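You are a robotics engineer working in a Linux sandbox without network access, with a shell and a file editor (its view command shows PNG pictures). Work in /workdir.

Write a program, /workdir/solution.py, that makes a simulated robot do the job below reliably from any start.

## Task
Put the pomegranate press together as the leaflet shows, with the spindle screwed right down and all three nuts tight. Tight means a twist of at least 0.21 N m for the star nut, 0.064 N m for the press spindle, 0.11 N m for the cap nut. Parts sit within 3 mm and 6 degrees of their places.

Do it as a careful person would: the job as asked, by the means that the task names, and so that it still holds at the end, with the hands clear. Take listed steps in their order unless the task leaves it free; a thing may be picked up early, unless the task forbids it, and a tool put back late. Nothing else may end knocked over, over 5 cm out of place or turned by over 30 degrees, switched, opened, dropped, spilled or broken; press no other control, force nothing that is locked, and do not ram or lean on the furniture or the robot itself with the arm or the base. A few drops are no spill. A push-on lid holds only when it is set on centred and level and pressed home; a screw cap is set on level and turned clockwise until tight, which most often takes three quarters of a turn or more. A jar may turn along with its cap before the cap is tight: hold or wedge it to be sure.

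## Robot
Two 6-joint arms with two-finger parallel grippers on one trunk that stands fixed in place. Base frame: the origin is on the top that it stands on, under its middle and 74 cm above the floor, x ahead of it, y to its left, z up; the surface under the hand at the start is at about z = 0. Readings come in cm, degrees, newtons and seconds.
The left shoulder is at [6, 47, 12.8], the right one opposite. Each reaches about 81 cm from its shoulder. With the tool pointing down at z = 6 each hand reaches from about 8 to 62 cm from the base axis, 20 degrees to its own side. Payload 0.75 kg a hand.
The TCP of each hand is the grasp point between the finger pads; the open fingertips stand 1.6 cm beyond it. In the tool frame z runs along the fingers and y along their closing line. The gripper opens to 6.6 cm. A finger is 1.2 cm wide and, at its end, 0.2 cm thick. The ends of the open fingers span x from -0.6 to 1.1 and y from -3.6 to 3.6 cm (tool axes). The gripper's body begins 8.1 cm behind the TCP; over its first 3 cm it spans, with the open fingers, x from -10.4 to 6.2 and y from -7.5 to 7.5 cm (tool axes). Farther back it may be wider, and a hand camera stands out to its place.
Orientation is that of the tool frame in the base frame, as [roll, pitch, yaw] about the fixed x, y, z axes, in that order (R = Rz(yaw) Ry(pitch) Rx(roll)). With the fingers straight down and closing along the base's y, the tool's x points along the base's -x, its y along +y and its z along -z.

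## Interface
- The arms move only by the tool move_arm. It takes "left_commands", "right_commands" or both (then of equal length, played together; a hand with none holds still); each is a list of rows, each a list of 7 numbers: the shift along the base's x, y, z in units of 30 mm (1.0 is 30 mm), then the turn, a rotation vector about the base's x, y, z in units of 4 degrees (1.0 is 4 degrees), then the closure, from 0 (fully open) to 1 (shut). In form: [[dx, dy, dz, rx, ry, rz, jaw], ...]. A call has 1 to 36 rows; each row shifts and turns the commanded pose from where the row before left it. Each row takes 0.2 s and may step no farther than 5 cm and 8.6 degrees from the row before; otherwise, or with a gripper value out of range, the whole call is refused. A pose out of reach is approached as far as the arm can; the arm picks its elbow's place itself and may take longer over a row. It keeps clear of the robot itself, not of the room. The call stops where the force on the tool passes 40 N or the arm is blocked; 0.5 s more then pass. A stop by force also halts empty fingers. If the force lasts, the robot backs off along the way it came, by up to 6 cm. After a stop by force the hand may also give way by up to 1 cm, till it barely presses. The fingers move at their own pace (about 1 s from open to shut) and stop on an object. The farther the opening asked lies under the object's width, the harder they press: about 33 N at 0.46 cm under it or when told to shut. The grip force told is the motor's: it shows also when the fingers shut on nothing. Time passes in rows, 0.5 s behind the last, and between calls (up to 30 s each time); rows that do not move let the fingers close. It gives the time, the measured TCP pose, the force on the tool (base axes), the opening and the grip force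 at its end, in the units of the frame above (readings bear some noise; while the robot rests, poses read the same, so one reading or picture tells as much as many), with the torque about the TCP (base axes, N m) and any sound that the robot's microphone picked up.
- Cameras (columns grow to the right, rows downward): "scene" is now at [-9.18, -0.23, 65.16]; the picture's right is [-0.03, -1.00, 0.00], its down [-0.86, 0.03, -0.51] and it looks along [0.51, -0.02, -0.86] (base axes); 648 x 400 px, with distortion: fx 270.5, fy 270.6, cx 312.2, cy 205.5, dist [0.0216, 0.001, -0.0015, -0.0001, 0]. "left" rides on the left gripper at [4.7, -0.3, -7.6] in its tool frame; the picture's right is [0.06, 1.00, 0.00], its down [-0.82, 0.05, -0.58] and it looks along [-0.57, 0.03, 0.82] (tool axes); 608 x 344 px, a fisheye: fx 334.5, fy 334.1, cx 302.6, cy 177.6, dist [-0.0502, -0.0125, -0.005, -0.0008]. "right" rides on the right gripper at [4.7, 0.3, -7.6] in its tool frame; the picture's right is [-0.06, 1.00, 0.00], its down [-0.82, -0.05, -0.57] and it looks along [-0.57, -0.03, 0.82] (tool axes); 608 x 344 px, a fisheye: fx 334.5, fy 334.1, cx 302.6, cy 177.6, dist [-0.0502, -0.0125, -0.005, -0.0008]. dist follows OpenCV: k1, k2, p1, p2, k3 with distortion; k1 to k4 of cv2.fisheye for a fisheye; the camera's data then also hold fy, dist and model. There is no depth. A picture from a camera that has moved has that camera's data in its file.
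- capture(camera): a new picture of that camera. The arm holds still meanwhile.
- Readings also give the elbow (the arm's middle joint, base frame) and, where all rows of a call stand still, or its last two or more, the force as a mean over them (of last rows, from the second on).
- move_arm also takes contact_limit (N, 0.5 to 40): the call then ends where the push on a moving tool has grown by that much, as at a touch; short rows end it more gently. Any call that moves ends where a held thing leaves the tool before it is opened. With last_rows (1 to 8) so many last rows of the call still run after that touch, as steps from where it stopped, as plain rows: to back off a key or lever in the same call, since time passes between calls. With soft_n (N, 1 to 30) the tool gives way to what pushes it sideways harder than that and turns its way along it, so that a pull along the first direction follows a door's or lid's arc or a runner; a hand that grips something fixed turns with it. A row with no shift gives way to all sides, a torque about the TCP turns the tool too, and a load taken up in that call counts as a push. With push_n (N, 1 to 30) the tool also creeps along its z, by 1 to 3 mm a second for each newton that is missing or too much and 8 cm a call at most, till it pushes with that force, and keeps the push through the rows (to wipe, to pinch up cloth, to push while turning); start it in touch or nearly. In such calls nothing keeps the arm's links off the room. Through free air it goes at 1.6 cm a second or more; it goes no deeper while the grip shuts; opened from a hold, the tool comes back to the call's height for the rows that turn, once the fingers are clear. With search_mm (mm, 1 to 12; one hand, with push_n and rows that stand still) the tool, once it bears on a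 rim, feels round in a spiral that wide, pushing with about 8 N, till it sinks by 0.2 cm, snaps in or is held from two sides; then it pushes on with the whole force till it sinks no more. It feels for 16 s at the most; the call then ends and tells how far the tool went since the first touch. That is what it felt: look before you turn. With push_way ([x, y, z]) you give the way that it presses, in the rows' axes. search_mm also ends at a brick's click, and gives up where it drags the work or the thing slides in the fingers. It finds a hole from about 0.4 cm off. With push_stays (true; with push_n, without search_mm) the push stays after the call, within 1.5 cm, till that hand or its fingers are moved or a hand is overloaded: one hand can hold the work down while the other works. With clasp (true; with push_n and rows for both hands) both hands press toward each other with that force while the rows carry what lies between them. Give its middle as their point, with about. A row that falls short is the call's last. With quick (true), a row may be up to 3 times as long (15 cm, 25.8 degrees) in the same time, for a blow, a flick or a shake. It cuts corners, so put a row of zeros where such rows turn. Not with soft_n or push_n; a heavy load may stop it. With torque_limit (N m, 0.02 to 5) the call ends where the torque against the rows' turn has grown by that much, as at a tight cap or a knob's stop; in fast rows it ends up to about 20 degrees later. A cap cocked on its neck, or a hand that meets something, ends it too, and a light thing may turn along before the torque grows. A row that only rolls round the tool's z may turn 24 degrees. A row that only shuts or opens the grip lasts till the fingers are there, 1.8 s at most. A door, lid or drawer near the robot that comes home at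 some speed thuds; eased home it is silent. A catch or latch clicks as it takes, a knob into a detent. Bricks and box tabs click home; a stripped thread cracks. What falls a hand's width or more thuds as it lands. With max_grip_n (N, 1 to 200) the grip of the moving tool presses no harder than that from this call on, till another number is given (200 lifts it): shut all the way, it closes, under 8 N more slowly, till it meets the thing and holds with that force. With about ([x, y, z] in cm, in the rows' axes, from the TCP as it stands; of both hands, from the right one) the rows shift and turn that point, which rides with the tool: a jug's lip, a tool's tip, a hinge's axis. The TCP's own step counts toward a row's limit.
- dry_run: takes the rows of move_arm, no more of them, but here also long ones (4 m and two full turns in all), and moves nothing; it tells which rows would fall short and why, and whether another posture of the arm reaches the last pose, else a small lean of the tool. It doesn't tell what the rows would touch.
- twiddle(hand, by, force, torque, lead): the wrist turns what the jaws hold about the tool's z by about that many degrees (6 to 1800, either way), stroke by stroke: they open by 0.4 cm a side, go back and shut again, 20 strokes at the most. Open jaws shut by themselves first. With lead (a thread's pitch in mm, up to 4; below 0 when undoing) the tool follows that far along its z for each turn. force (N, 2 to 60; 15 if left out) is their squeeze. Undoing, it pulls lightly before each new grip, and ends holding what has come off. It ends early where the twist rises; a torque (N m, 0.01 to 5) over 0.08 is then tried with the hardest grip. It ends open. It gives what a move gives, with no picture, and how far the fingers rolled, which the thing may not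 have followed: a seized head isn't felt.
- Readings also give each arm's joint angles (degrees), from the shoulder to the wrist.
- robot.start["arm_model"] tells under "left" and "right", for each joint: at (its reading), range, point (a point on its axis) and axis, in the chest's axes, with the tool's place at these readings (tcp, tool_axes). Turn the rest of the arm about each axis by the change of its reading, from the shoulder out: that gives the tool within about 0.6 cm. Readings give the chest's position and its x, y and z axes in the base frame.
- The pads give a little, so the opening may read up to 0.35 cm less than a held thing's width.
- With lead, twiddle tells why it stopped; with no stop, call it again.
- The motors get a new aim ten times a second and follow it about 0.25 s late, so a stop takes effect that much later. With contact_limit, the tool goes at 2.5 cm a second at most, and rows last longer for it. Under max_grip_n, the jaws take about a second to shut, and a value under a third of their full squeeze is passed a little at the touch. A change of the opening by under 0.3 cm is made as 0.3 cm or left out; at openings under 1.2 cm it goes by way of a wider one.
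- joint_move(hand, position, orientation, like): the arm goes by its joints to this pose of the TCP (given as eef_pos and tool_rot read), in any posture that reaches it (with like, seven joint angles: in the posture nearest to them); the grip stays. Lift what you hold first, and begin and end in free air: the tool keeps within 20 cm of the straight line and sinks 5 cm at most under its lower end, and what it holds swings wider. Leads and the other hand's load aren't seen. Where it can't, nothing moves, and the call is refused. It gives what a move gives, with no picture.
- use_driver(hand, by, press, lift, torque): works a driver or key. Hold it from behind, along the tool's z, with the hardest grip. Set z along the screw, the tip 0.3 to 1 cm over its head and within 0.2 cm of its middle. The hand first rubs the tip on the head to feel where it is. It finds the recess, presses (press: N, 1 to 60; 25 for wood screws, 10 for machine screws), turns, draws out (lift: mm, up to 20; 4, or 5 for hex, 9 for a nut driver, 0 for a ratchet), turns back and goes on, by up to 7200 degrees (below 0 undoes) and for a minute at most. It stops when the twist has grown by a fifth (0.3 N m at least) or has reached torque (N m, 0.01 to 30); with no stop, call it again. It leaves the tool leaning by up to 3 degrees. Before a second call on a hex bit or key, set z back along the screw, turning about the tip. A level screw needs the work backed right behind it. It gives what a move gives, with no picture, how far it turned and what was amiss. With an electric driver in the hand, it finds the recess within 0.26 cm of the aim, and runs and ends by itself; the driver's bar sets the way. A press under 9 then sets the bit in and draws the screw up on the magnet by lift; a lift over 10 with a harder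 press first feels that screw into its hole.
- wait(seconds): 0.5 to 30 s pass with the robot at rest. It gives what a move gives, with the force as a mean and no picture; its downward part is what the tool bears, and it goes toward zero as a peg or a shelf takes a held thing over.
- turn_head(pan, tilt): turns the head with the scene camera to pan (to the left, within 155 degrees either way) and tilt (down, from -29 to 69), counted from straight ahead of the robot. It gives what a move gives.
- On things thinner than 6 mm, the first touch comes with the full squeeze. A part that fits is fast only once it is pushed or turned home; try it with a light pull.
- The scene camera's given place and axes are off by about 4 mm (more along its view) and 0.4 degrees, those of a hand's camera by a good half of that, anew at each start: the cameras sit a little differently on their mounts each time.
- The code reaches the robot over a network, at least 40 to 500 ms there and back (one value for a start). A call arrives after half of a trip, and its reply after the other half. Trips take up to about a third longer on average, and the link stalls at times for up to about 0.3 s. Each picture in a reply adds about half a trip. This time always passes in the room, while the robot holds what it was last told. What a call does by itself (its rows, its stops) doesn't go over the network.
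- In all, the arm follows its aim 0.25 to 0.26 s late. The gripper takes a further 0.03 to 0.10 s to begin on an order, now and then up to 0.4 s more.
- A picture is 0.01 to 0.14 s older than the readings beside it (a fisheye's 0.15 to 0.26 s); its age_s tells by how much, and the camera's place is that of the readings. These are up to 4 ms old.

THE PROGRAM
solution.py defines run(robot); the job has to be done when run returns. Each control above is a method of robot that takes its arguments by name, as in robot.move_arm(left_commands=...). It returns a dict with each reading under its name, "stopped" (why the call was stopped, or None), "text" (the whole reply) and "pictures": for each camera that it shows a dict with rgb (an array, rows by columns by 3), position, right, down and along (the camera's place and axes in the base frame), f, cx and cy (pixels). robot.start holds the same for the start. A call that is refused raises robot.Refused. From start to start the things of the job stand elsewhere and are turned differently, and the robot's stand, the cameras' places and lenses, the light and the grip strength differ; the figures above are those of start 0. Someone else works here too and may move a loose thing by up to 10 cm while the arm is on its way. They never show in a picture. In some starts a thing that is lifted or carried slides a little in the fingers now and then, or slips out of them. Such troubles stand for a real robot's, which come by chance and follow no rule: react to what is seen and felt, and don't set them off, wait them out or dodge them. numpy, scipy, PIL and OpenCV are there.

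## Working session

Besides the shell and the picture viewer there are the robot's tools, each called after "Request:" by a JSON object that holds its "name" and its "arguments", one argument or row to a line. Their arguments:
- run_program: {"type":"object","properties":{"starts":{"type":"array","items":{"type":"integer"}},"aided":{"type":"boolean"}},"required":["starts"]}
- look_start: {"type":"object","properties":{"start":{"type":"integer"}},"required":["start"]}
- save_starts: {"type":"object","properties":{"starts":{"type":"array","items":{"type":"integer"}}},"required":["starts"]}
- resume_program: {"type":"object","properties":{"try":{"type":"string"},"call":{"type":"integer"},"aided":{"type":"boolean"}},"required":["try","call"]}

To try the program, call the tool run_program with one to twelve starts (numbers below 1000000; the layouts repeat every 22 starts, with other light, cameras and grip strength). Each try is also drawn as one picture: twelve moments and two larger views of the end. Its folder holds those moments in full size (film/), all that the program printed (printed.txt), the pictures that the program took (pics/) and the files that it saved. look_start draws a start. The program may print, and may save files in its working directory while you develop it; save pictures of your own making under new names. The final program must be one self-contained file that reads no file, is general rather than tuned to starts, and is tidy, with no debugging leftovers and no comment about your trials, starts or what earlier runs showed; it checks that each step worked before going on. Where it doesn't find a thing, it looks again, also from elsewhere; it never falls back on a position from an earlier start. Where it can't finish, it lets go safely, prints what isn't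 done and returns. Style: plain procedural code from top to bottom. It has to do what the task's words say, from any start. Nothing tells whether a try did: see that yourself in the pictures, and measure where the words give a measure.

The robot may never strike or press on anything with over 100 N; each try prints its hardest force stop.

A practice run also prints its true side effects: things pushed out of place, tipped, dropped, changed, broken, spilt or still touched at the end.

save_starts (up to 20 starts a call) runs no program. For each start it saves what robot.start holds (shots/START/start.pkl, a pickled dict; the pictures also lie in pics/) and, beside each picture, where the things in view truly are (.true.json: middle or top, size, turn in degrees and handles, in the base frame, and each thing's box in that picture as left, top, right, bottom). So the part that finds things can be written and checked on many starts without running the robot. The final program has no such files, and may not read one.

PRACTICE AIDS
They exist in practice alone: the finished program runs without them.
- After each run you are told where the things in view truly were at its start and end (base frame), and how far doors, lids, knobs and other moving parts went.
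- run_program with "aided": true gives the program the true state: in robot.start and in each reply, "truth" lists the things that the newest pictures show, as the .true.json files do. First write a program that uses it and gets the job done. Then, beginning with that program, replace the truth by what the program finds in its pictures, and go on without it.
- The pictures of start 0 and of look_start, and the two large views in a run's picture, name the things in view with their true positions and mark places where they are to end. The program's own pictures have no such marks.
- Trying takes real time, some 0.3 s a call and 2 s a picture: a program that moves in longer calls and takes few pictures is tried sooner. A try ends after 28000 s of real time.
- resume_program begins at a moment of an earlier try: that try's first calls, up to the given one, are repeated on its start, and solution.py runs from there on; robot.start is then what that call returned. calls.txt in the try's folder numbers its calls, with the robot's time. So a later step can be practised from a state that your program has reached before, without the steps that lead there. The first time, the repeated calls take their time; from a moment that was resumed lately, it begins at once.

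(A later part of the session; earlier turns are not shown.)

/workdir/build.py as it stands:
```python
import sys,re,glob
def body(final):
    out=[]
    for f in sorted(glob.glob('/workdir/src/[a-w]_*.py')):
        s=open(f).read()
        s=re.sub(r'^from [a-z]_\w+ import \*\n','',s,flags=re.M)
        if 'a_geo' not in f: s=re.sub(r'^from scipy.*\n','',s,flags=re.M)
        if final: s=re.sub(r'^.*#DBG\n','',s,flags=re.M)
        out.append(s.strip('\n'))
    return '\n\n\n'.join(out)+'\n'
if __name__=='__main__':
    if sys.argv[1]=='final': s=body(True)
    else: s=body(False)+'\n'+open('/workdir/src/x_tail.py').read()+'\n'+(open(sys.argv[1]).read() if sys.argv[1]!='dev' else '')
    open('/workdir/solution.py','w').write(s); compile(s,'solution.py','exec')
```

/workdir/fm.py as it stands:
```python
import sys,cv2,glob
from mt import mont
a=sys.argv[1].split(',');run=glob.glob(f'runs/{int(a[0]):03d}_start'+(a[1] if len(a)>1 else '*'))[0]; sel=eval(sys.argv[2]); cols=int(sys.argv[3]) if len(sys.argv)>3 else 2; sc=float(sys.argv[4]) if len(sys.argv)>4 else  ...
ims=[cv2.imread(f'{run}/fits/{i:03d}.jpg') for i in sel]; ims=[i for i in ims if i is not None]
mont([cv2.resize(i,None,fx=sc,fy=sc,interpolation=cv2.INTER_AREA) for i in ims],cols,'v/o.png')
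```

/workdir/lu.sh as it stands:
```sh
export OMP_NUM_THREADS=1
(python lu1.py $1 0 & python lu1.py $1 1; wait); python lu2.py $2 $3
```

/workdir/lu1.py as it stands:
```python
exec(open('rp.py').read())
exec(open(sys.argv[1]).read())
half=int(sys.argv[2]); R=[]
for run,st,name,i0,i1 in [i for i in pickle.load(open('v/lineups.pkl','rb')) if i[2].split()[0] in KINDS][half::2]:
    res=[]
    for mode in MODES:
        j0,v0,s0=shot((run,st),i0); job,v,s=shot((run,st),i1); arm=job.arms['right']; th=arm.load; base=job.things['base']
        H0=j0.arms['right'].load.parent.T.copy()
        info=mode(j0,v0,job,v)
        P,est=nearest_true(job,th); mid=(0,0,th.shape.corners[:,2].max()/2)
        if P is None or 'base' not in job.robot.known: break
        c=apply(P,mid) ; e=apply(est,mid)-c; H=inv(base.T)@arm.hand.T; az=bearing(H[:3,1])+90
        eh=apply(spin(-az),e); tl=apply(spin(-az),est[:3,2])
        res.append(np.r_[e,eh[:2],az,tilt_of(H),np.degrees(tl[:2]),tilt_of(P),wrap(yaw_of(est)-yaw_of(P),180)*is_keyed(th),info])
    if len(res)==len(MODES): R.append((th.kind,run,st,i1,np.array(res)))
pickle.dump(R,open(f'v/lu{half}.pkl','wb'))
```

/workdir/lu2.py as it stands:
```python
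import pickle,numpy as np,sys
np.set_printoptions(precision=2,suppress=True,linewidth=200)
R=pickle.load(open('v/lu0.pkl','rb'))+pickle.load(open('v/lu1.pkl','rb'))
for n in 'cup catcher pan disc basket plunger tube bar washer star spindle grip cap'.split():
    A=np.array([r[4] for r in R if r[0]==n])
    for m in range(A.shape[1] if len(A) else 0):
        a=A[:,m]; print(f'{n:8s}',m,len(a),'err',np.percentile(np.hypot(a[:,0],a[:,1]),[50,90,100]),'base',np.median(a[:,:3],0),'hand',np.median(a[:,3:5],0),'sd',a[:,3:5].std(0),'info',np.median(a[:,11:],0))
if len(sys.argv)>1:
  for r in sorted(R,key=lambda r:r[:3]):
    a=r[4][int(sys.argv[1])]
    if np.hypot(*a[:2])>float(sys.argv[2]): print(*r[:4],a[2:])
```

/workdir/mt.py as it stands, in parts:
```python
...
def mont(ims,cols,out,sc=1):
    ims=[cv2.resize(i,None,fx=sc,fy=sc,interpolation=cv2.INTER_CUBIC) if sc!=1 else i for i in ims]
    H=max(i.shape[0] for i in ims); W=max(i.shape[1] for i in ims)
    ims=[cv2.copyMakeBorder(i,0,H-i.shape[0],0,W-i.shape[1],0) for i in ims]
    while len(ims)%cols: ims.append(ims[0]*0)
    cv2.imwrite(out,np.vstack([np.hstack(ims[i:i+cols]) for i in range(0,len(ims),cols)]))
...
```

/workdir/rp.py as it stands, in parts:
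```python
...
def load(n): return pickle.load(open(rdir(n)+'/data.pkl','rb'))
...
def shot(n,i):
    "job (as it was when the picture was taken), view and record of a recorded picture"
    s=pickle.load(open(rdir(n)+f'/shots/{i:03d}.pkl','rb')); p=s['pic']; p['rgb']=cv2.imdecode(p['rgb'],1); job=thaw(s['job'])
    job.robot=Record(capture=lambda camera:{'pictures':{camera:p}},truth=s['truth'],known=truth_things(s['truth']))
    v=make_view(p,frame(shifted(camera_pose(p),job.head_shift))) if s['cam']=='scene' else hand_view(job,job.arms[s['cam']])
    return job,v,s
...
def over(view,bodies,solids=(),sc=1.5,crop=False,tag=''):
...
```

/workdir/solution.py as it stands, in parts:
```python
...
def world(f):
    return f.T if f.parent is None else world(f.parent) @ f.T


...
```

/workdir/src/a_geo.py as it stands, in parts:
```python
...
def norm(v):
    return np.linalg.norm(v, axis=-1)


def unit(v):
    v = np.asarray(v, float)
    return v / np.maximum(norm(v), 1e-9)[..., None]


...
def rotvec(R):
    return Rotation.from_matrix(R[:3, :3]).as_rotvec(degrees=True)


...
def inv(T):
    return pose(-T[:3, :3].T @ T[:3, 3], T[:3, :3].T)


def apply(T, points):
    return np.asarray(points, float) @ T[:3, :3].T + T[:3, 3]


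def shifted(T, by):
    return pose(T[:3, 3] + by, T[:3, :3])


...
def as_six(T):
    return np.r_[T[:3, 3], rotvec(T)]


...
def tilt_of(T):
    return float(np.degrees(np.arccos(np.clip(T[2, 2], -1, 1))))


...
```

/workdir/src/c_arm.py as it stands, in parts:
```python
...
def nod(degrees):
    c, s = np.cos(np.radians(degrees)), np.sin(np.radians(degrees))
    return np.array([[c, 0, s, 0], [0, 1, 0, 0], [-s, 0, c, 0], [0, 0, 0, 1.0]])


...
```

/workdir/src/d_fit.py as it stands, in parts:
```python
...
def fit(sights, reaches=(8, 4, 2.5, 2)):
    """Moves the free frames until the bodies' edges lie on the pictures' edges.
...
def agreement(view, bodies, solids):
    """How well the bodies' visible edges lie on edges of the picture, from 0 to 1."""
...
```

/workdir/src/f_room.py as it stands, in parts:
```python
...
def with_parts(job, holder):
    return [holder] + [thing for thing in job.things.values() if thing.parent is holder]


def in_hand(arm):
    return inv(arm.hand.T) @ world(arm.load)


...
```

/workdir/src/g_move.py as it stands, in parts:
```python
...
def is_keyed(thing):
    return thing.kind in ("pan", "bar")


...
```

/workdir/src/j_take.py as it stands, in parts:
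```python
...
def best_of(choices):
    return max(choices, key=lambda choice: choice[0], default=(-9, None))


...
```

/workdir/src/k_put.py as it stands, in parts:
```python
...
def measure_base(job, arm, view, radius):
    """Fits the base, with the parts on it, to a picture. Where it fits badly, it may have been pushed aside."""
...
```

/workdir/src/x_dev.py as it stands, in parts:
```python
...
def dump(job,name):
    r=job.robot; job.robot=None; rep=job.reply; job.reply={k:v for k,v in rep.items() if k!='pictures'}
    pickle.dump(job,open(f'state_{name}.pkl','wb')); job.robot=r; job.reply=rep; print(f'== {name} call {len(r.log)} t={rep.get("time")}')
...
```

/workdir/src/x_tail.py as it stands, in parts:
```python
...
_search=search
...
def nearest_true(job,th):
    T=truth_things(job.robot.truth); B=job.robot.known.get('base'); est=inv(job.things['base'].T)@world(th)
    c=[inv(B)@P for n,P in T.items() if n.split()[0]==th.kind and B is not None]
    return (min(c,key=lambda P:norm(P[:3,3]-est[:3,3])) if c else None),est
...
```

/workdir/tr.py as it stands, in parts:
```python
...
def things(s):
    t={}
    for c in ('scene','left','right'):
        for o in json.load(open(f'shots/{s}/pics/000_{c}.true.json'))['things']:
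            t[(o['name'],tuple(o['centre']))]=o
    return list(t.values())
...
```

```bash
cd /workdir; cat > hm.py <<'EOF'
exec(open('rp.py').read())
import time
half=int(sys.argv[1]); R=[]
def cands(job,arm,view):
    thing,hold=arm.load,arm.load.parent; start=hold.T; axis=unit(in_hand(arm)[:3,2]*(1,0,1)); out=[]
    G=[('s',s,shifted(start,axis*s)) for s in np.arange(-1.2,1.21,0.3)]+[('n',a,start@nod(a)) for a in (-20,-15,-10,-5,5,10,15,20)]
    solids=with_parts(job,thing.holder)
    for k,v,T in G:
        hold.prior=hold.T=T; hold.sigma=np.array((0.1,0.05,0.1,0.5,0.4 if k=='s' and not thing.lying and thing.kind not in('pan','basket') else 1.5,2))
        fit([(view,[thing],[])],(6,3,2)); out.append(np.r_[agreement(view,[thing],[]),as_six(inv(start)@hold.T),axis@(hold.T-start)[:3,3]])
    hold.T=start; return np.array(out)
for run,st,name,i0,i1 in pickle.load(open('v/lineups.pkl','rb'))[half::2]:
    job,v,s=shot((run,st),i0); arm=job.arms['right']; th=arm.load
    P,est=nearest_true(job,th)
    if P is None: continue
    t=time.time(); C=cands(job,arm,v); t=time.time()-t
    mid=(0,0,th.shape.corners[:,2].max()/2)
    R.append((th.kind,run,st,i0,C,apply(est,mid)-apply(P,mid),tilt_of(est),tilt_of(P),t))
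pickle.dump(R,open(f'v/hm{half}.pkl','wb'))
EOF
export OMP_NUM_THREADS=1; time (python hm.py 0 & python hm.py 1; wait)
cat > hm2.py <<'EOF'
import pickle,numpy as np
np.set_printoptions(precision=2,suppress=True,linewidth=220)
R=pickle.load(open('v/hm0.pkl','rb'))+pickle.load(open('v/hm1.pkl','rb'))
for n in 'cup catcher pan disc basket plunger tube bar washer star spindle grip cap'.split():
    r=[x for x in R if x[0]==n]; M=np.array([x[4][:,0] for x in r]); rel=M/M[:,4:5]
    print(n,len(r),'t',round(np.mean([x[8] for x in r]),2),'m0',np.percentile(M[:,4],[0,10,50]),'\n   med',np.median(rel,0))
    for x,q in zip(r,rel):
        k=q.argmax()
        if q[k]>1.12 and (np.linalg.norm(x[4][k,1:4]-x[4][4,1:4])>.15 or np.linalg.norm(x[4][k,4:6]-x[4][4,4:6])>2): print('      ',x[1:4],'m0',round(x[4][4,0],2),'best',k,round(q[k],2),x[4][k,1:],'est-true',x[5],round(x[6]),round(x[7]))
EOF
python hm2.py
```

```text
cup 33 t 0.12 m0 [0.25 0.33 0.37] 
   med [0.31 0.32 0.32 0.69 1.   0.79 0.39 0.3  0.23 0.26 0.27 0.33 0.7  0.57 0.4  0.28 0.22]
       (21, 81, 15) m0 0.26 best 3 1.21 [-0.09 -0.    0.27  0.04  0.38  0.01 -0.27] est-true [-0.06  0.24  0.33] 1 1
catcher 32 t 0.12 m0 [0.23 0.35 0.41] 
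   med [0.38 0.34 0.37 0.63 1.   0.95 0.28 0.27 0.28 0.41 0.45 0.54 0.81 0.95 0.45 0.38 0.38]
       (27, 124, 24) m0 0.23 best 5 1.18 [ 0.03 -0.02 -0.29  0.38  0.07 -0.04  0.29] est-true [ 0.21  0.32 -0.19] 1 4
pan 46 t 0.15 m0 [0.08 0.1  0.18] 
   med [0.54 0.57 0.95 1.21 1.   0.57 0.45 0.5  0.52 0.61 0.74 0.86 1.05 0.74 0.56 0.5  0.43]
       (20, 17, 43) m0 0.29 best 12 1.45 [ 0.09  0.01  0.13 -0.56 -4.57 -1.56 -0.13] est-true [0.02 0.42 0.18] 2 4
       (21, 66, 39) m0 0.17 best 3 1.16 [ 0.14  0.01  0.28  0.13 -0.85  0.08 -0.31] est-true [ 0.16 -0.49 -0.  ] 0 1
       (21, 68, 31) m0 0.15 best 11 1.41 [ 0.01  0.02 -0.05  0.21 -9.7  -0.52  0.05] est-true [-0.01 -0.14  0.06] 2 2
       (21, 76, 39) m0 0.1 best 11 1.55 [-0.01 -0.03  0.05 -0.17 -9.62 -0.09 -0.05] est-true [-0.23 -0.15  0.06] 1 2
       (21, 81, 39) m0 0.16 best 12 1.37 [-0.    0.01  0.05  0.21 -4.86  0.77 -0.05] est-true [0.44 0.06 0.02] 1 1
       (21, 83, 41) m0 0.12 best 12 1.44 [-0.05  0.02  0.07 -0.19 -5.48 -0.77 -0.07] est-true [-0.07 -0.3   0.09] 0 0
       (23, 100, 39) m0 0.08 best 2 2.4 [ 0.16 -0.02  0.46 -0.01  0.55  1.15 -0.48] est-true [-0.04  0.25  0.2 ] 1 4
       (23, 101, 39) m0 0.1 best 2 2.45 [ 0.2   0.    0.44  0.35 -0.34  0.76 -0.48] est-true [-0.02  0.12  0.22] 0 3
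       (23, 103, 39) m0 0.14 best 3 1.34 [ 0.12  0.04  0.31 -0.13  0.16 -0.46 -0.33] est-true [ 0.25  0.3  -0.02] 1 2
       (23, 104, 39) m0 0.12 best 2 2.54 [ 0.19  0.03  0.52  0.18 -0.71 -0.86 -0.55] est-true [-0.02  0.11  0.21] 0 2
       (23, 106, 41) m0 0.12 best 3 1.55 [ 0.12  0.03  0.22  0.16  0.7   0.7  -0.25] est-true [0.22 0.24 0.09] 0 2
       (23, 88, 43) m0 0.13 best 3 2.17 [ 0.07 -0.01  0.22  0.03 -0.97  1.19 -0.23] est-true [ 0.09 -0.26  0.07] 1 2
       (23, 93, 41) m0 0.16 best 2 1.71 [ 0.13  0.05  0.49 -0.07 -0.08 -0.77 -0.51] est-true [-0.17  0.14  0.09] 1 2
       (23, 97, 28) m0 0.12 best 2 1.66 [ 0.12 -0.04  0.43  0.24 -1.16  1.01 -0.45] est-true [-0.01  0.2   0.07] 0 2
       (27, 110, 52) m0 0.12 best 2 3.1 [ 0.21  0.03  0.64 -0.47  0.42  0.26 -0.67] est-true [-0.14 -0.17 -0.04] 12 10
       (27, 112, 34) m0 0.16 best 3 2.1 [ 0.05  0.04  0.33 -0.13  0.03  0.97 -0.33] est-true [-0.09 -0.27 -0.05] 4 4
       (27, 114, 43) m0 0.1 best 2 2.49 [ 0.11 -0.05  0.43  0.2   0.3   1.43 -0.44] est-true [0.01 0.12 0.21] 0 3
       (27, 122, 49) m0 0.16 best 3 1.45 [ 0.04 -0.02  0.3  -0.83 -0.26  0.1  -0.3 ] est-true [ 0.25 -0.02  0.12] 0 3
       (27, 124, 47) m0 0.34 best 3 1.3 [ 0.02  0.01  0.19  0.19 -0.8  -0.56 -0.19] est-true [ 0.06  0.03 -0.37] 8 10
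       (27, 124, 54) m0 0.23 best 11 2.16 [-0.08  0.    0.07  0.13 -9.22 -0.07 -0.04] est-true [ 0.15  0.22 -0.45] 4 10
       (27, 129, 44) m0 0.22 best 12 1.43 [ 0.11 -0.05 -0.04 -0.2  -2.4  -1.28  0.  ] est-true [-0.16  0.13 -0.08] 1 1
       (20, 17, 56) m0 0.29 best 12 1.37 [-0.05 -0.    0.08 -0.59 -5.22  0.04 -0.08] est-true [0.13 0.23 0.05] 1 5
       (21, 73, 27) m0 0.09 best 2 3.08 [ 0.16  0.03  0.42 -0.28 -0.52 -1.45 -0.45] est-true [0.04 0.11 0.22] 1 2
       (23, 109, 27) m0 0.1 best 3 2.82 [ 0.08 -0.07  0.29  0.28 -1.63 -0.69 -0.3 ] est-true [ 0.13 -0.39  0.19] 0 3
       (23, 95, 29) m0 0.18 best 3 1.48 [ 0.14 -0.03  0.19 -0.11  0.62 -1.16 -0.22] est-true [0.23 0.15 0.18] 1 0
       (27, 110, 48) m0 0.1 best 0 2.0 [ 0.38 -0.03  1.09 -0.27  0.36 -0.21 -1.16] est-true [-0.35 -0.66  0.72] 0 5
       (27, 112, 30) m0 0.12 best 2 2.77 [ 0.08 -0.03  0.4  -0.25  0.19  1.54 -0.41] est-true [-0.01 -0.22  0.2 ] 2 2
       (27, 116, 58) m0 0.18 best 3 1.81 [ 0.   -0.03  0.27  0.31 -0.73 -0.64 -0.26] est-true [ 0.38 -0.44  0.09] 1 3
       (27, 118, 30) m0 0.22 best 3 1.21 [ 0.04  0.03  0.13 -0.32  0.   -1.44 -0.14] est-true [-0.04  0.06 -0.11] 1 1
       (27, 124, 63) m0 0.32 best 3 1.18 [ 0.03 -0.01  0.3   0.71  0.06  0.79 -0.3 ] est-true [ 0.04 -0.01  0.15] 1 1
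       (27, 124, 71) m0 0.22 best 3 1.78 [ 0.08 -0.02  0.22  0.09 -1.38 -1.03 -0.23] est-true [ 0.08 -0.15 -0.35] 9 10
disc 29 t 0.1 m0 [0.07 0.26 0.34] 
   med [0.42 0.47 0.37 0.88 1.   0.79 0.31 0.2  0.22 0.48 0.55 0.67 0.79 0.91 0.54 0.51 0.49]
       (27, 124, 79) m0 0.34 best 3 1.46 [ 0.   -0.01  0.26 -0.04  0.12  0.01 -0.26] est-true [ 0.33 -0.09  0.22] 0 0
       (23, 104, 59) m0 0.07 best 8 1.42 [ 0.   -0.03 -1.22  0.05 -0.   -0.03  1.22] est-true [ 0.08  0.22 -1.17] 0 22
basket 28 t 0.12 m0 [0.14 0.25 0.39] 
   med [0.49 0.53 0.68 0.83 1.   0.59 0.51 0.46 0.4  0.5  0.51 0.51 0.65 0.65 0.54 0.49 0.47]
       (20, 10, 61) m0 0.29 best 13 1.52 [-0.04  0.02  0.08  0.22  3.47 -0.9  -0.08] est-true [0.15 0.12 0.11] 1 3
       (21, 76, 56) m0 0.14 best 0 1.38 [ 0.02  0.05  1.22 -0.26 -0.    0.59 -1.22] est-true [0.18 0.02 1.63] 1 2
       (23, 100, 53) m0 0.25 best 13 1.36 [-0.04  0.03 -0.02 -0.36  5.81 -0.55  0.03] est-true [ 0.05 -0.13 -0.23] 0 0
       (23, 103, 57) m0 0.2 best 11 1.29 [ 0.05  0.02 -0.05  0.05 -9.76  0.8   0.05] est-true [-0.17  0.15  0.29] 0 1
       (27, 129, 63) m0 0.29 best 3 1.15 [ 0.04  0.04  0.22  0.57  0.98  0.65 -0.22] est-true [ 0.08 -0.07  0.06] 0 0
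plunger 26 t 0.1 m0 [0.16 0.26 0.37] 
   med [0.39 0.41 0.44 0.71 1.   0.73 0.56 0.5  0.46 0.29 0.37 0.37 0.49 0.73 0.5  0.42 0.49]
       (23, 95, 65) m0 0.17 best 1 2.51 [ 0.36  0.    0.86  0.24  0.3  -1.42 -0.94] est-true [-0.05  0.36  1.02] 0 0
       (21, 70, 58) m0 0.16 best 3 2.4 [ 0.09 -0.    0.33  0.06  0.17 -0.53 -0.33] est-true [ 0.31 -0.13  0.53] 1 0
tube 55 t 0.1 m0 [0.23 0.26 0.36] 
   med [0.56 0.58 0.64 0.73 1.   0.68 0.6  0.53 0.52 0.21 0.22 0.34 0.67 0.58 0.54 0.46 0.4 ]
       (23, 88, 73) m0 0.25 best 3 1.42 [-0.01 -0.01  0.26 -0.06 -0.24  0.22 -0.25] est-true [ 0.25 -0.17 -0.1 ] 1 1
       (27, 124, 100) m0 0.27 best 3 1.17 [-0.06 -0.    0.27  0.43 -0.03 -0.02 -0.27] est-true [0.26 0.29 0.17] 1 0
bar 26 t 0.12 m0 [0.28 0.37 0.56] 
   med [0.14 0.24 0.32 1.   1.   0.98 0.32 0.16 0.14 0.2  0.26 0.33 0.53 0.56 0.41 0.3  0.17]
       (21, 76, 80) m0 0.28 best 2 2.04 [ 0.1  -0.01  0.45  0.1  -0.41  0.08 -0.45] est-true [-0.12 -0.07  0.31] 0 1
       (27, 124, 121) m0 0.31 best 13 1.93 [ 0.   -0.01 -0.03 -0.31  4.29 -0.9   0.03] est-true [ 0.1  -0.04 -0.02] 3 6
       (23, 88, 88) m0 0.31 best 13 1.93 [ 0.02 -0.    0.09  0.01  4.3   0.35 -0.09] est-true [ 0.21 -0.21  0.04] 1 5
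washer 57 t 0.09 m0 [0.1  0.29 0.37] 
   med [0.3  0.3  0.26 0.86 1.   0.89 0.25 0.23 0.21 0.71 0.75 0.83 0.95 0.87 0.72 0.72 0.61]
       (23, 103, 100) m0 0.1 best 3 3.09 [ 0.09 -0.02  0.29 -0.01 -0.06  0.01 -0.29] est-true [ 0.16  0.03 -0.11] 0 0
       (23, 103, 104) m0 0.33 best 12 1.17 [-0.   -0.   -0.02 -0.01 -5.36 -0.    0.02] est-true [ 0.24  0.03 -0.15] 1 6
       (20, 17, 115) m0 0.25 best 5 1.51 [-0.03 -0.01 -0.19  0.03  0.09 -0.13  0.19] est-true [0.33 0.08 0.06] 0 0
       (23, 89, 96) m0 0.29 best 9 1.14 [  0.06   0.01   0.03   0.01 -20.1   -0.01  -0.03] est-true [ 0.17 -0.03 -0.1 ] 0 0
       (27, 114, 100) m0 0.17 best 0 1.69 [ 0.12 -0.02  1.18 -0.   -0.   -0.01 -1.18] est-true [-0.11 -0.02 -0.07] 24 10
       (27, 118, 102) m0 0.1 best 9 3.27 [  0.16   0.01   0.02  -0.01 -19.73   0.01  -0.02] est-true [-0.17  0.39 -0.25] 25 3
star 40 t 0.1 m0 [0.19 0.41 0.49] 
   med [0.33 0.37 0.37 0.99 1.   0.53 0.31 0.32 0.19 0.73 0.73 0.72 0.83 0.88 0.69 0.49 0.36]
       (21, 76, 111) m0 0.19 best 14 1.27 [-0.    0.05  0.02 -0.09 10.52 -1.36 -0.02] est-true [ 0.16 -0.01  0.34] 1 1
       (21, 70, 94) m0 0.2 best 3 2.3 [-0.02 -0.    0.26  0.1  -0.04 -5.29 -0.26] est-true [-0.03  0.2   0.29] 0 1
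spindle 37 t 0.13 m0 [0.1  0.19 0.26] 
   med [0.56 0.59 0.6  0.68 1.   0.59 0.42 0.4  0.36 0.67 0.72 0.73 0.9  0.87 0.73 0.64 0.56]
       (23, 101, 174) m0 0.11 best 8 1.49 [-0.95 -0.   -0.72  0.03 -0.96 -0.5   1.19] est-true [-0.02 -0.18 -1.97] 1 1
       (23, 93, 170) m0 0.13 best 3 2.03 [ 0.29 -0.01  0.22 -0.03  0.74  0.53 -0.36] est-true [-0.11 -0.2   0.45] 0 1
       (23, 100, 140) m0 0.1 best 10 1.56 [ -0.03  -0.04  -0.06  -0.26 -14.86   1.29   0.06] est-true [ 0.19 -0.26 -2.01] 1 7
       (23, 103, 140) m0 0.29 best 16 1.18 [-0.05  0.01 -0.03  0.03 19.58  0.08  0.06] est-true [ 0.14  0.14 -0.05] 0 2
       (27, 112, 121) m0 0.22 best 13 1.22 [ 0.02 -0.02 -0.11 -0.07  3.42  0.13  0.02] est-true [-0.22  0.22  0.04] 1 1
       (27, 121, 132) m0 0.16 best 7 1.6 [-0.62  0.01 -0.7   0.05 -0.72 -0.76  0.93] est-true [-0.18 -0.05 -1.07] 0 0
grip 10 t 0.13 m0 [0.16 0.18 0.37] 
   med [0.37 0.37 0.38 1.   1.   0.68 0.51 0.38 0.27 0.44 0.45 0.55 0.94 0.98 0.49 0.45 0.51]
       (21, 83, 146) m0 0.19 best 14 1.29 [-0.1   0.02  0.06  0.05  9.33 -0.02 -0.06] est-true [0.23 0.   0.3 ] 2 7
cap 7 t 0.09 m0 [0.31 0.34 0.37] 
   med [0.34 0.28 0.2  0.94 1.   0.45 0.13 0.13 0.26 0.68 0.52 0.69 0.84 0.78 0.73 0.68 0.6 ]
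       (21, 76, 144) m0 0.31 best 3 1.14 [-0.05 -0.01  0.26 -0.01 -0.05 -0.02 -0.26] est-true [ 0.13 -0.17  0.18] 1 1
real	0m26.185s
user	0m50.577s
sys	0m0.603s
```

```bash
cd /workdir; python - <<'EOF'
exec(open('rp.py').read())
for i in (42,43,44,45):
    job,v,s=shot((27,114),i); arm=job.arms['right']; th=arm.load or job.things['pan']
    print(i, arm.load and as_six(th.parent.T), as_six(inv(arm.hand.T)@world(th)), th.spec.pinch)
EOF
grep -n '"pan": part' solution.py runs/027_start114/*.py src/j_take.py | cut -c1-200; ls runs/027_start114 | head -30; python fm.py 27,114 '[42,43,45,46]' 2 .6
```

```text
42 None [  0.76  -4.67   2.18 145.3  -83.92 -25.44] [0.4  0.   1.05]
43 [0.4  0.   1.05 0.   0.   0.  ] [  0.8   -4.55   2.2  145.31 -83.99 -25.27] [0.4  0.   1.05]
44 [ 0.35  0.05  1.13 -0.44 -0.44  2.71] [  0.95  -4.47   2.31 146.87 -80.46 -23.95] [0.4  0.   1.05]
45 [ 0.35  0.05  1.13 -0.44 -0.44  2.71] [  0.95  -4.47   2.31 146.87 -80.46 -23.95] [0.4  0.   1.05]
solution.py:1639:    "pan": part(0.24, (0.4, 0, 1.05), BESIDE_EARS, [(0, 0, 6.2)], ROD_TOP, turn=360, leans=(0, 10, -10, 20)),
runs/027_start114/solution.py:1639:    "pan": part(0.24, (0.4, 0, 1.05), BESIDE_EARS, [(0, 0, 6.2)], ROD_TOP, turn=360, leans=(0, 10, -10, 20)),
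src/j_take.py:23:    "pan": part(0.24, (0.4, 0, 1.05), BESIDE_EARS, [(0, 0, 6.2)], ROD_TOP, turn=360, leans=(0, 10, -10, 20)),
calls.txt
data.pkl
film
film.png
fits
log.txt
pics
printed.txt
shots
solution.py
state_bar.pkl
state_basket.pkl
state_cap.pkl
state_catcher.pkl
state_cup.pkl
state_disc.pkl
state_grip.pkl
state_pan.pkl
state_plunger.pkl
state_ready.pkl
state_spindle.pkl
state_star 1.pkl
state_star 2.pkl
state_tube 1.pkl
state_tube 2.pkl
state_washer 1.pkl
state_washer 2.pkl
```

View /workdir/v/o.png

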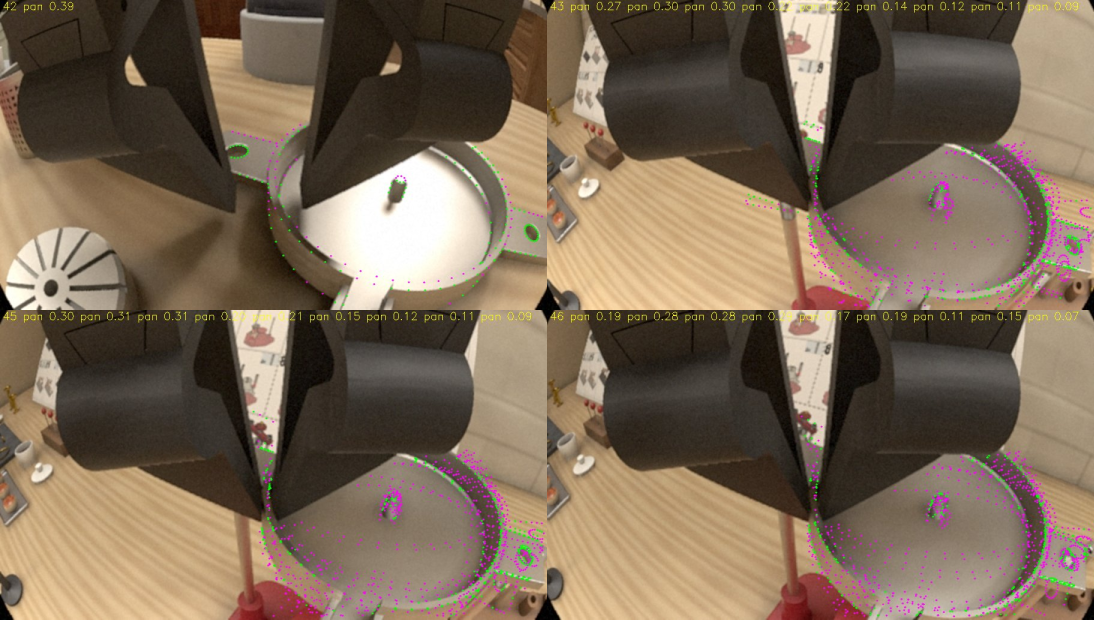

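```bash
cd /workdir; cat > m4.py <<'EOF'
KINDS='cup catcher pan disc basket plunger tube bar washer star spindle grip cap'.split()
old_held=measure_held
def new_held(job,arm,view,known=9,R=0.2,WS=0.8,WN=0.75):
    thing,hold=arm.load,arm.load.parent
    start,down,found=hold.T,-unit(in_hand(arm)[:3,2]*(1,0,1)),[]
    by_wall=thing.spec.width<1
    swings=by_wall or thing.lying or norm(rotvec(start))>0
    guesses=[(1,start)]+[(WS,shifted(start,down*s)) for s in (0.35,0.7,1.05,-0.35,-0.7)]
    guesses+=[(WN,start@nod(a)) for a in (4,-4,9,-9,15,-15)]*bool(by_wall or thing.lying or (known==9 and norm(rotvec(start))>0))
    for weight,T in guesses:
        hold.prior=hold.T=T
        hold.sigma=np.array((0.1,0.05,0.1,1.5 if by_wall else 0.5,2 if by_wall or thing.lying else 0.4,3))
        match=search(view,hold,[thing],[],R,(-4,0,4) if by_wall else (0,))
        found.append((match*weight,match,hold.T))
        if found[0][1]>0.85*known: break
    _,match,hold.T=best_of(found); hold.sigma=np.zeros(6)
    return match
search=_search
def both(f0,f1):
    def mode(j0,v0,job,v):
        a0,arm=j0.arms['right'],job.arms['right']; H=a0.load.parent.T.copy(); keep=arm.load.parent.T.copy()
        m0=f0(j0,a0,v0); arm.load.parent.T=a0.load.parent.T.copy(); m1=f1(job,arm,v,m0)
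        if not is_keyed(arm.load): measure_base(job,arm,v,0.25)
        return np.r_[m0,m1,as_six(inv(H)@arm.load.parent.T)]
    return mode
MODES=[both(lambda j,a,v:old_held(j,a,v,0.7),lambda j,a,v,m:old_held(j,a,v,0.25)),both(new_held,new_held),both(lambda j,a,v:new_held(j,a,v,R=0.1),lambda j,a,v,m:new_held(j,a,v,m,R=0.1))]
EOF
time sh lu.sh m4.py 1 0.27 | cut -c1-210
```

```text
cup      0 33 err [0.13 0.19 0.29] base [0.03 0.07 0.09] hand [ 0.1  -0.01] sd [0.08 0.06] info [ 0.37  0.37 -0.06 -0.    0.06  0.05 -0.1  -0.  ]
cup      1 33 err [0.12 0.19 0.29] base [0.03 0.06 0.09] hand [ 0.1  -0.01] sd [0.08 0.06] info [ 0.37  0.37 -0.06 -0.    0.07  0.07 -0.12 -0.01]
cup      2 33 err [0.12 0.19 0.29] base [0.03 0.06 0.09] hand [ 0.1  -0.01] sd [0.08 0.06] info [ 0.37  0.37 -0.06 -0.    0.07  0.07 -0.12 -0.01]
catcher  0 32 err [0.11 0.17 0.23] base [0.05 0.03 0.04] hand [ 0.03 -0.04] sd [0.1  0.06] info [ 0.4   0.4   0.01  0.   -0.02  0.    0.13  0.  ]
catcher  1 32 err [0.12 0.16 0.21] base [0.05 0.02 0.05] hand [ 0.03 -0.04] sd [0.1  0.05] info [ 0.41  0.41  0.02 -0.   -0.03  0.    0.28  0.01]
catcher  2 32 err [0.12 0.16 0.21] base [0.05 0.02 0.05] hand [ 0.03 -0.04] sd [0.1  0.05] info [ 0.41  0.41  0.02 -0.   -0.03  0.    0.28  0.01]
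pan      0 46 err [0.12 0.37 1.74] base [ 0.03  0.01 -0.01] hand [-0.02  0.  ] sd [0.33 0.11] info [ 0.35  0.35 -0.01  0.02  0.06 -0.03 -0.13 -0.23]
pan      1 46 err [0.12 0.38 1.74] base [ 0.03  0.01 -0.01] hand [-0.02 -0.01] sd [0.33 0.1 ] info [ 0.37  0.38  0.    0.01  0.04 -0.06 -0.75  0.04]
pan      2 46 err [0.11 0.39 1.74] base [ 0.03  0.01 -0.01] hand [-0.02 -0.01] sd [0.33 0.1 ] info [ 0.36  0.38 -0.    0.01  0.04 -0.06 -0.75  0.06]
disc     0 29 err [0.09 0.18 0.71] base [ 0.03 -0.01 -0.  ] hand [ 0.04 -0.  ] sd [0.15 0.08] info [0.34 0.44 0.   0.   0.   0.   0.   0.  ]
disc     1 29 err [0.09 0.17 0.24] base [ 0.03 -0.01 -0.  ] hand [ 0.03 -0.  ] sd [0.07 0.08] info [ 0.34  0.45 -0.01 -0.01  0.01  0.09 -0.02  0.02]
disc     2 29 err [0.08 0.17 0.24] base [ 0.02 -0.01 -0.  ] hand [ 0.03 -0.  ] sd [0.05 0.08] info [ 0.34  0.45 -0.   -0.01  0.    0.11 -0.03  0.01]
basket   0 28 err [0.11 0.19 0.41] base [ 0.02 -0.04  0.06] hand [ 0.03 -0.03] sd [0.1  0.09] info [ 0.44  0.43  0.04  0.02  0.04  0.15 -0.02  0.63]
basket   1 28 err [0.1  0.19 0.28] base [ 0.03 -0.03  0.06] hand [ 0.05 -0.03] sd [0.09 0.07] info [ 0.46  0.46  0.02  0.03  0.05  0.2  -0.02  0.82]
basket   2 28 err [0.11 0.21 0.29] base [ 0.02 -0.03  0.06] hand [ 0.03 -0.03] sd [0.1  0.07] info [ 0.45  0.46  0.02  0.03  0.05  0.2  -0.02  0.82]
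plunger  0 26 err [0.11 0.2  0.48] base [0.01 0.02 0.03] hand [ 0.03 -0.04] sd [0.12 0.09] info [ 0.38  0.36  0.   -0.   -0.01  0.04 -0.19 -0.01]
plunger  1 26 err [0.12 0.27 0.47] base [-0.01  0.03  0.03] hand [ 0.06 -0.04] sd [0.13 0.08] info [ 0.37  0.36  0.03 -0.   -0.02  0.03 -0.24 -0.04]
plunger  2 26 err [0.11 0.2  0.49] base [-0.01  0.03  0.03] hand [ 0.06 -0.04] sd [0.12 0.08] info [ 0.37  0.37  0.02 -0.   -0.01  0.03 -0.23 -0.04]
tube     0 55 err [0.1  0.18 0.23] base [ 0.02  0.03 -0.03] hand [-0.06 -0.03] sd [0.09 0.07] info [ 0.36  0.36  0.   -0.01 -0.01  0.   -0.04  0.  ]
tube     1 55 err [0.11 0.18 0.22] base [ 0.02  0.03 -0.02] hand [-0.04 -0.03] sd [0.09 0.07] info [ 0.36  0.36  0.01 -0.01 -0.02  0.01 -0.04  0.01]
tube     2 55 err [0.11 0.18 0.22] base [ 0.02  0.03 -0.02] hand [-0.04 -0.03] sd [0.09 0.07] info [ 0.36  0.36  0.01 -0.01 -0.01  0.01 -0.04  0.01]
bar      0 26 err [0.18 0.49 0.61] base [ 0.01 -0.01  0.02] hand [-0.06  0.  ] sd [0.24 0.1 ] info [ 0.57  0.57 -0.   -0.    0.    0.    0.05  0.06]
bar      1 26 err [0.17 0.53 0.6 ] base [ 0.01 -0.    0.01] hand [-0.07  0.  ] sd [0.24 0.1 ] info [ 0.57  0.58 -0.01 -0.    0.01  0.03  0.02  0.02]
bar      2 26 err [0.17 0.53 0.6 ] base [ 0.01 -0.    0.01] hand [-0.07  0.  ] sd [0.24 0.1 ] info [ 0.57  0.58 -0.01 -0.    0.01  0.03  0.02  0.02]
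washer   0 57 err [0.09 0.16 0.27] base [ 0.03 -0.02 -0.06] hand [-0.02 -0.02] sd [0.09 0.07] info [ 0.37  0.36  0.   -0.    0.    0.    0.    0.  ]
washer   1 57 err [0.08 0.19 0.54] base [ 0.02 -0.02 -0.07] hand [-0.02 -0.02] sd [0.11 0.07] info [ 0.37  0.37  0.01 -0.01 -0.    0.01 -0.01 -0.  ]
washer   2 57 err [0.08 0.19 0.54] base [ 0.02 -0.02 -0.07] hand [-0.02 -0.02] sd [0.11 0.07] info [ 0.37  0.37  0.01 -0.01 -0.    0.01 -0.01 -0.  ]
star     0 40 err [0.09 0.15 0.51] base [0.02 0.03 0.04] hand [ 0.03 -0.02] sd [0.11 0.07] info [ 0.49  0.47  0.   -0.    0.02  0.02  0.08  0.  ]
star     1 40 err [0.09 0.14 0.52] base [0.02 0.02 0.03] hand [ 0.02 -0.02] sd [0.1  0.07] info [ 0.5   0.47 -0.01 -0.    0.02  0.05  0.11  0.01]
star     2 40 err [0.09 0.14 0.52] base [0.02 0.02 0.03] hand [ 0.02 -0.02] sd [0.1  0.07] info [ 0.5   0.47 -0.01 -0.    0.02  0.05  0.11  0.01]
spindle  0 37 err [1.01 1.53 1.87] base [-0.04 -0.2  -0.01] hand [-0.01  0.3 ] sd [0.51 0.66] info [ 0.26  0.25  0.    0.   -0.    0.    0.    0.  ]
spindle  1 37 err [1.02 1.53 1.87] base [-0.04 -0.15 -0.02] hand [0.   0.29] sd [0.53 0.66] info [ 0.26  0.27 -0.01  0.   -0.03 -0.    0.1  -0.06]
spindle  2 37 err [1.02 1.53 1.87] base [-0.05 -0.14 -0.03] hand [0.   0.29] sd [0.53 0.65] info [ 0.26  0.27 -0.01  0.   -0.03 -0.    0.1   0.05]
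grip     0 10 err [0.12 0.16 0.17] base [0.08 0.01 0.07] hand [ 0.06 -0.04] sd [0.08 0.07] info [ 0.4   0.4   0.   -0.    0.01  0.    0.11  0.  ]
grip     1 10 err [0.12 0.19 0.42] base [0.08 0.01 0.09] hand [ 0.05 -0.03] sd [0.13 0.08] info [ 0.38  0.39  0.   -0.01 -0.    0.16  0.22  0.03]
grip     2 10 err [0.14 0.36 0.62] base [0.1  0.02 0.09] hand [ 0.07 -0.05] sd [0.2  0.07] info [ 0.37  0.39  0.   -0.01  0.    0.14  0.21  0.03]
cap      0 7 err [0.1  0.13 0.16] base [0.07 0.04 0.05] hand [-0.06  0.07] sd [0.05 0.08] info [ 0.37  0.34  0.   -0.01  0.02  0.   -0.03 -0.  ]
cap      1 7 err [0.1  0.14 0.17] base [0.08 0.03 0.06] hand [-0.06  0.07] sd [0.04 0.08] info [ 0.37  0.34 -0.02 -0.01  0.03 -0.02 -0.06  0.01]
cap      2 7 err [0.1  0.14 0.17] base [0.08 0.03 0.06] hand [-0.06  0.07] sd [0.04 0.08] info [ 0.37  0.34 -0.02 -0.01  0.03 -0.02 -0.06  0.01]
bar 21 81 89 [ -0.05  -0.25   0.15  -0.35 179.25   0.05   0.07   0.     2.07   0.57   0.55  -0.01   0.     0.02  -0.15  -0.22  -0.05]
bar 23 88 86 [ -0.11   0.36  -0.01  -0.   179.57  -0.16   0.05   0.    -3.06   0.58   0.6   -0.    -0.     0.34   0.12   0.13   0.02]
bar 23 88 89 [ -0.1    0.33   0.07   0.17 175.41   0.11  -0.13   0.    -2.84   0.6    0.59   0.02  -0.     0.09   0.03   4.26   0.35]
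bar 23 93 82 [  0.01  -0.41   0.03  -0.15 178.98  -0.19  -0.14   0.     2.     0.5    0.5    0.01  -0.     0.04   0.05  -0.09  -0.  ]
bar 23 95 92 [ -0.07  -0.59  -0.06 180.37 176.33   0.31  -0.19   0.    -1.92   0.5    0.61  -0.03  -0.    -0.02  -0.01   1.93   0.01]
bar 23 95 101 [ -0.08  -0.58  -0.05 180.32 178.92   0.22  -0.3    0.    -1.03   0.59   0.61  -0.03  -0.    -0.07  -0.16   1.41   0.23]
bar 23 95 90 [ -0.06  -0.55  -0.1  180.27 178.72   0.03   0.06   0.    -2.     0.52   0.6   -0.01  -0.    -0.04  -0.05   1.52   0.19]
bar 23 95 99 [ -0.08  -0.5   -0.02 180.06 179.18  -0.17   0.22   0.    -1.05   0.6    0.6   -0.02  -0.     0.     0.24  -0.23   0.11]
bar 23 101 94 [  0.03  -0.13   0.24   0.01 179.54  -0.39   0.12   0.     0.95   0.64   0.64  -0.05  -0.01   0.05   0.01  -0.05   0.02]
basket 21 76 57 [  0.08   0.28  -0.02  -1.22 178.89  -2.64   1.29   3.     0.     0.31   0.46   0.02   0.05   1.45  -2.53   2.39   1.34]
basket 27 121 61 [  0.05   0.19  -0.21 164.17 179.69   0.26  -0.18   0.     0.     0.43   0.44  -0.04   0.02  -0.06   0.32  -0.11  -1.68]
cup 23 103 16 [  0.3    0.28  -0.08  75.43 178.52  -0.07   0.09   1.     0.     0.34   0.34  -0.    -0.01   0.12   0.14  -0.17   0.31]
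grip 21 83 149 [  0.38   0.39  -0.16  14.48 172.82   1.99   0.48   7.     0.     0.16   0.15  -0.25   0.07  -0.07  -0.01   0.09   1.38]
pan 20 4 40 [  0.04   0.79  -0.15   1.08 178.87  -0.23  -0.4    0.     0.24   0.42   0.42   0.07  -0.06  -0.1    0.79   0.62   2.79]
pan 20 4 42 [  0.     0.71  -0.19   2.64 178.05  -0.25   0.39   1.     0.57   0.33   0.42   0.37   0.01   0.06  -0.66   1.38   6.92]
pan 20 17 44 [  0.11   0.73  -0.21 178.27 175.84   1.03   0.3    1.     1.58   0.42   0.43   0.12   0.01   0.08  -1.    -4.78  -1.76]
pan 20 17 46 [ -0.01   1.74  -0.13 178.14 174.03   0.04   0.07   1.    -0.08   0.43   0.43   0.09  -0.01  -0.07   0.24  -0.91  -1.48]
pan 23 104 41 [ -0.06  -0.33   0.33 238.54 162.25  -0.81  -1.97   3.    -0.3    0.34   0.34   0.01  -0.05   0.08   1.88  -1.33  -1.99]
pan 23 106 43 [  0.06  -0.29   0.06 -57.44 160.28  -0.5   -0.05   0.     0.89   0.3    0.33  -0.     0.06   0.06  -0.31   0.13   2.94]
plunger 21 81 67 [ -0.04   0.34  -0.1   90.03 179.24  -0.56   0.18   2.    -0.     0.34   0.36   0.22   0.04   0.08  -0.38   0.04   0.08]
plunger 23 93 64 [ -0.07   0.32   0.09 119.67 179.65  -0.45  -0.06   1.     0.     0.28   0.37   0.26  -0.01   0.01  -0.06   0.14   0.04]
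plunger 27 116 81 [  0.01   0.46   0.1  164.91 178.36   0.93  -0.43   2.     0.     0.3    0.33   0.44  -0.04  -0.12   0.55   0.96   1.  ]
spindle 23 89 125 [ -0.04   1.25  -0.09  84.71 112.95   0.39   0.79   1.     0.     0.29   0.3   -0.06  -0.02  -0.03  -0.01   1.64   1.6 ]
spindle 23 89 150 [  0.01   0.11   1.53 163.97 134.76  -0.67  -0.07   5.    -0.     0.31   0.26   0.     0.01   0.08   0.09   0.48  -0.56]
spindle 23 89 159 [ -0.09  -0.12   1.24 161.62 132.52   0.38  -0.09   2.    -0.     0.26   0.25   0.04   0.01   0.03   0.01   1.63  -0.63]
spindle 23 89 163 [  0.     0.02   1.53 163.49 133.95   0.57  -0.05   3.    -0.     0.26   0.26  -0.01  -0.02  -0.01  -0.01  -1.24   0.7 ]
spindle 23 89 172 [ -0.02  -0.06   1.34 163.47 134.63  -0.07   0.04   3.    -0.     0.28   0.28  -0.01   0.     0.01  -0.    -1.73   0.07]
spindle 23 89 181 [  0.04  -0.05   1.26 161.71 134.89  -1.14   0.03   1.    -0.     0.25   0.29   0.01   0.01  -0.04   0.01   0.53  -0.19]
spindle 23 89 185 [  0.    -0.04   1.44 163.54 137.55   0.4    0.31   3.    -0.     0.27   0.27  -0.03  -0.     0.06  -0.    -2.98   0.14]
spindle 23 89 127 [  0.05   1.84  -0.34  84.35 112.32  -0.33   0.7    1.     0.     0.33   0.28  -0.04   0.01  -0.04  -0.02  -0.08   1.01]
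spindle 23 89 152 [ -0.04   0.09   1.51 164.36 132.59  -0.24  -0.04   8.    -0.     0.23   0.24   0.01   0.     0.05   0.03   1.78   0.4 ]
spindle 23 89 161 [ -0.02  -0.05   1.29 162.62 133.12   0.17  -0.01   3.    -0.     0.26   0.25  -0.01  -0.     0.02  -0.02  -0.76  -0.01]
spindle 23 89 170 [  0.05   0.     1.32 162.53 133.25   1.9   -0.05   2.    -0.     0.25   0.28   0.02   0.01  -0.11   0.    -0.61  -0.06]
spindle 23 89 174 [ -0.08  -0.04   1.55 164.55 136.26   0.13  -0.13   2.    -0.     0.28   0.27  -0.01   0.    -0.03  -0.    -1.76  -0.28]
spindle 23 89 183 [ -0.     0.04   1.38 162.76 134.25   0.16   0.2    6.    -0.     0.27   0.22  -0.03  -0.01   0.02  -0.02  -0.8    0.33]
spindle 23 89 188 [ -0.03  -0.09   1.01 160.44 137.47   0.12   0.05   7.    -0.     0.24   0.27  -0.01  -0.01   0.03  -0.01   0.89   0.96]
spindle 23 93 149 [  0.11   0.17   0.24 -70.38 123.23  -0.54  -0.3    2.     0.     0.25   0.24   0.09   0.01  -0.03   0.01   2.11  -0.45]
spindle 23 93 153 [ -0.11  -0.94   0.82 -62.2  125.27  -0.77   1.73   5.     0.     0.29   0.27  -0.05  -0.08   0.03  -0.16  -0.82   2.5 ]
spindle 23 93 162 [ -0.05  -0.77   0.73 -62.71 123.96  -0.66  -0.25   1.     0.     0.23   0.25  -0.04  -0.01   0.02  -0.01  -0.8    0.12]
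spindle 23 93 171 [  0.04  -0.14   0.29 -68.14 124.65  -0.86  -0.21   2.     0.     0.26   0.26   0.3    0.01   0.23  -0.     1.4    0.24]
spindle 23 93 151 [  0.02  -0.23   0.63 -64.31 122.13   1.4   -0.21   6.     0.     0.21   0.27  -0.03  -0.01   0.03  -0.01  -1.37  -0.31]
spindle 23 93 160 [  0.05   0.03   0.41 -69.97 123.32  -0.43  -0.18   2.     0.     0.24   0.25   0.06   0.    -0.03  -0.02   2.14   0.24]
spindle 23 93 164 [ -0.03  -0.79   0.72 -63.64 125.75  -1.15   0.15   1.     0.     0.23   0.26  -0.02   0.01  -0.03  -0.02  -1.25  -0.54]
spindle 23 100 141 [ -1.89   0.5    0.09 269.67 125.9    0.61  -0.95   4.    -0.     0.14   0.14   0.03  -0.03  -0.1   -0.06  -1.52   2.92]
spindle 23 101 175 [ -1.87   0.64   0.03 255.18 139.87 -13.15  -1.21  14.     0.     0.16   0.21  -0.07   0.07  -0.13   0.14  -1.35  -2.56]
spindle 23 101 140 [ -1.58   1.5   -0.02 265.52 124.49  -0.21   0.05 179.     0.     0.22   0.2    0.11   0.     0.05   0.03   0.85  -0.51]
spindle 23 103 141 [ -0.06  -0.09   1.67  -9.62 136.18  -1.21   0.07   2.     0.     0.3    0.27  -0.05  -0.01   0.02   0.19   0.24  -1.47]
spindle 27 114 142 [ -0.03   0.36  -0.06 254.97 114.75  -0.92   0.24   1.     0.     0.33   0.35   0.07   0.01  -0.13   0.07   0.95  -1.37]
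spindle 27 116 149 [ -0.11   0.57   0.08 256.49 115.    -1.24   0.11   0.    -0.     0.32   0.34   0.11  -0.03  -0.04  -0.12   1.12   0.3 ]
spindle 27 124 169 [ -0.02   0.3   -0.05 269.27 114.72  -0.62  -0.33   1.     0.     0.29   0.3    0.17   0.    -0.09  -0.     0.67  -0.37]
star 21 66 112 [ -0.01  -0.52   0.01 104.93 179.46  -0.33  -0.24   0.     0.     0.56   0.53  -0.04  -0.     0.22   0.02   0.11  -0.01]
washer 27 114 103 [ -0.99  -0.54  -0.   164.45 177.37  26.39   0.3    7.    -0.     0.24   0.28   0.12   0.     1.06   0.    -0.     0.01]
real	3m11.581s
user	5m56.350s
sys	0m1.931s
```

```bash
cd /workdir; cat > z14.py <<'EOF'
exec(open('rp.py').read())
ims=[]
for run,st,i in ((27,116,80),(23,93,63),(21,81,66)):
    job,v,s=shot((run,st),i); arm=job.arms['right']; th=arm.load; hold=th.parent; start=hold.T.copy()
    ims.append(over(v,[th],crop=True,sc=2,tag=f'{agreement(v,[th],[]):.2f}'))
    hold.prior=start; hold.sigma=np.array((.1,.05,.1,.5,.4,2)); m=_search(v,hold,[th],[],.3)
    ims.append(over(v,[th],crop=True,sc=2,tag=f'{m:.2f} {as_six(inv(start)@hold.T)[:3]}')); print(nearest_true(job,th)[0][:3,3],nearest_true(job,th)[1][:3,3])
mont([cv2.resize(i,(420,380)) for i in ims],3,'v/o.png')
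EOF
python z14.py
```

```text
[-0.1   0.15 14.2 ] [-0.27  0.21 14.33]
[ 0.28 -0.15 14.6 ] [ 0.12 -0.04 14.63]
[ 0.17 -0.03 13.8 ] [-0.03 -0.03 13.83]
```

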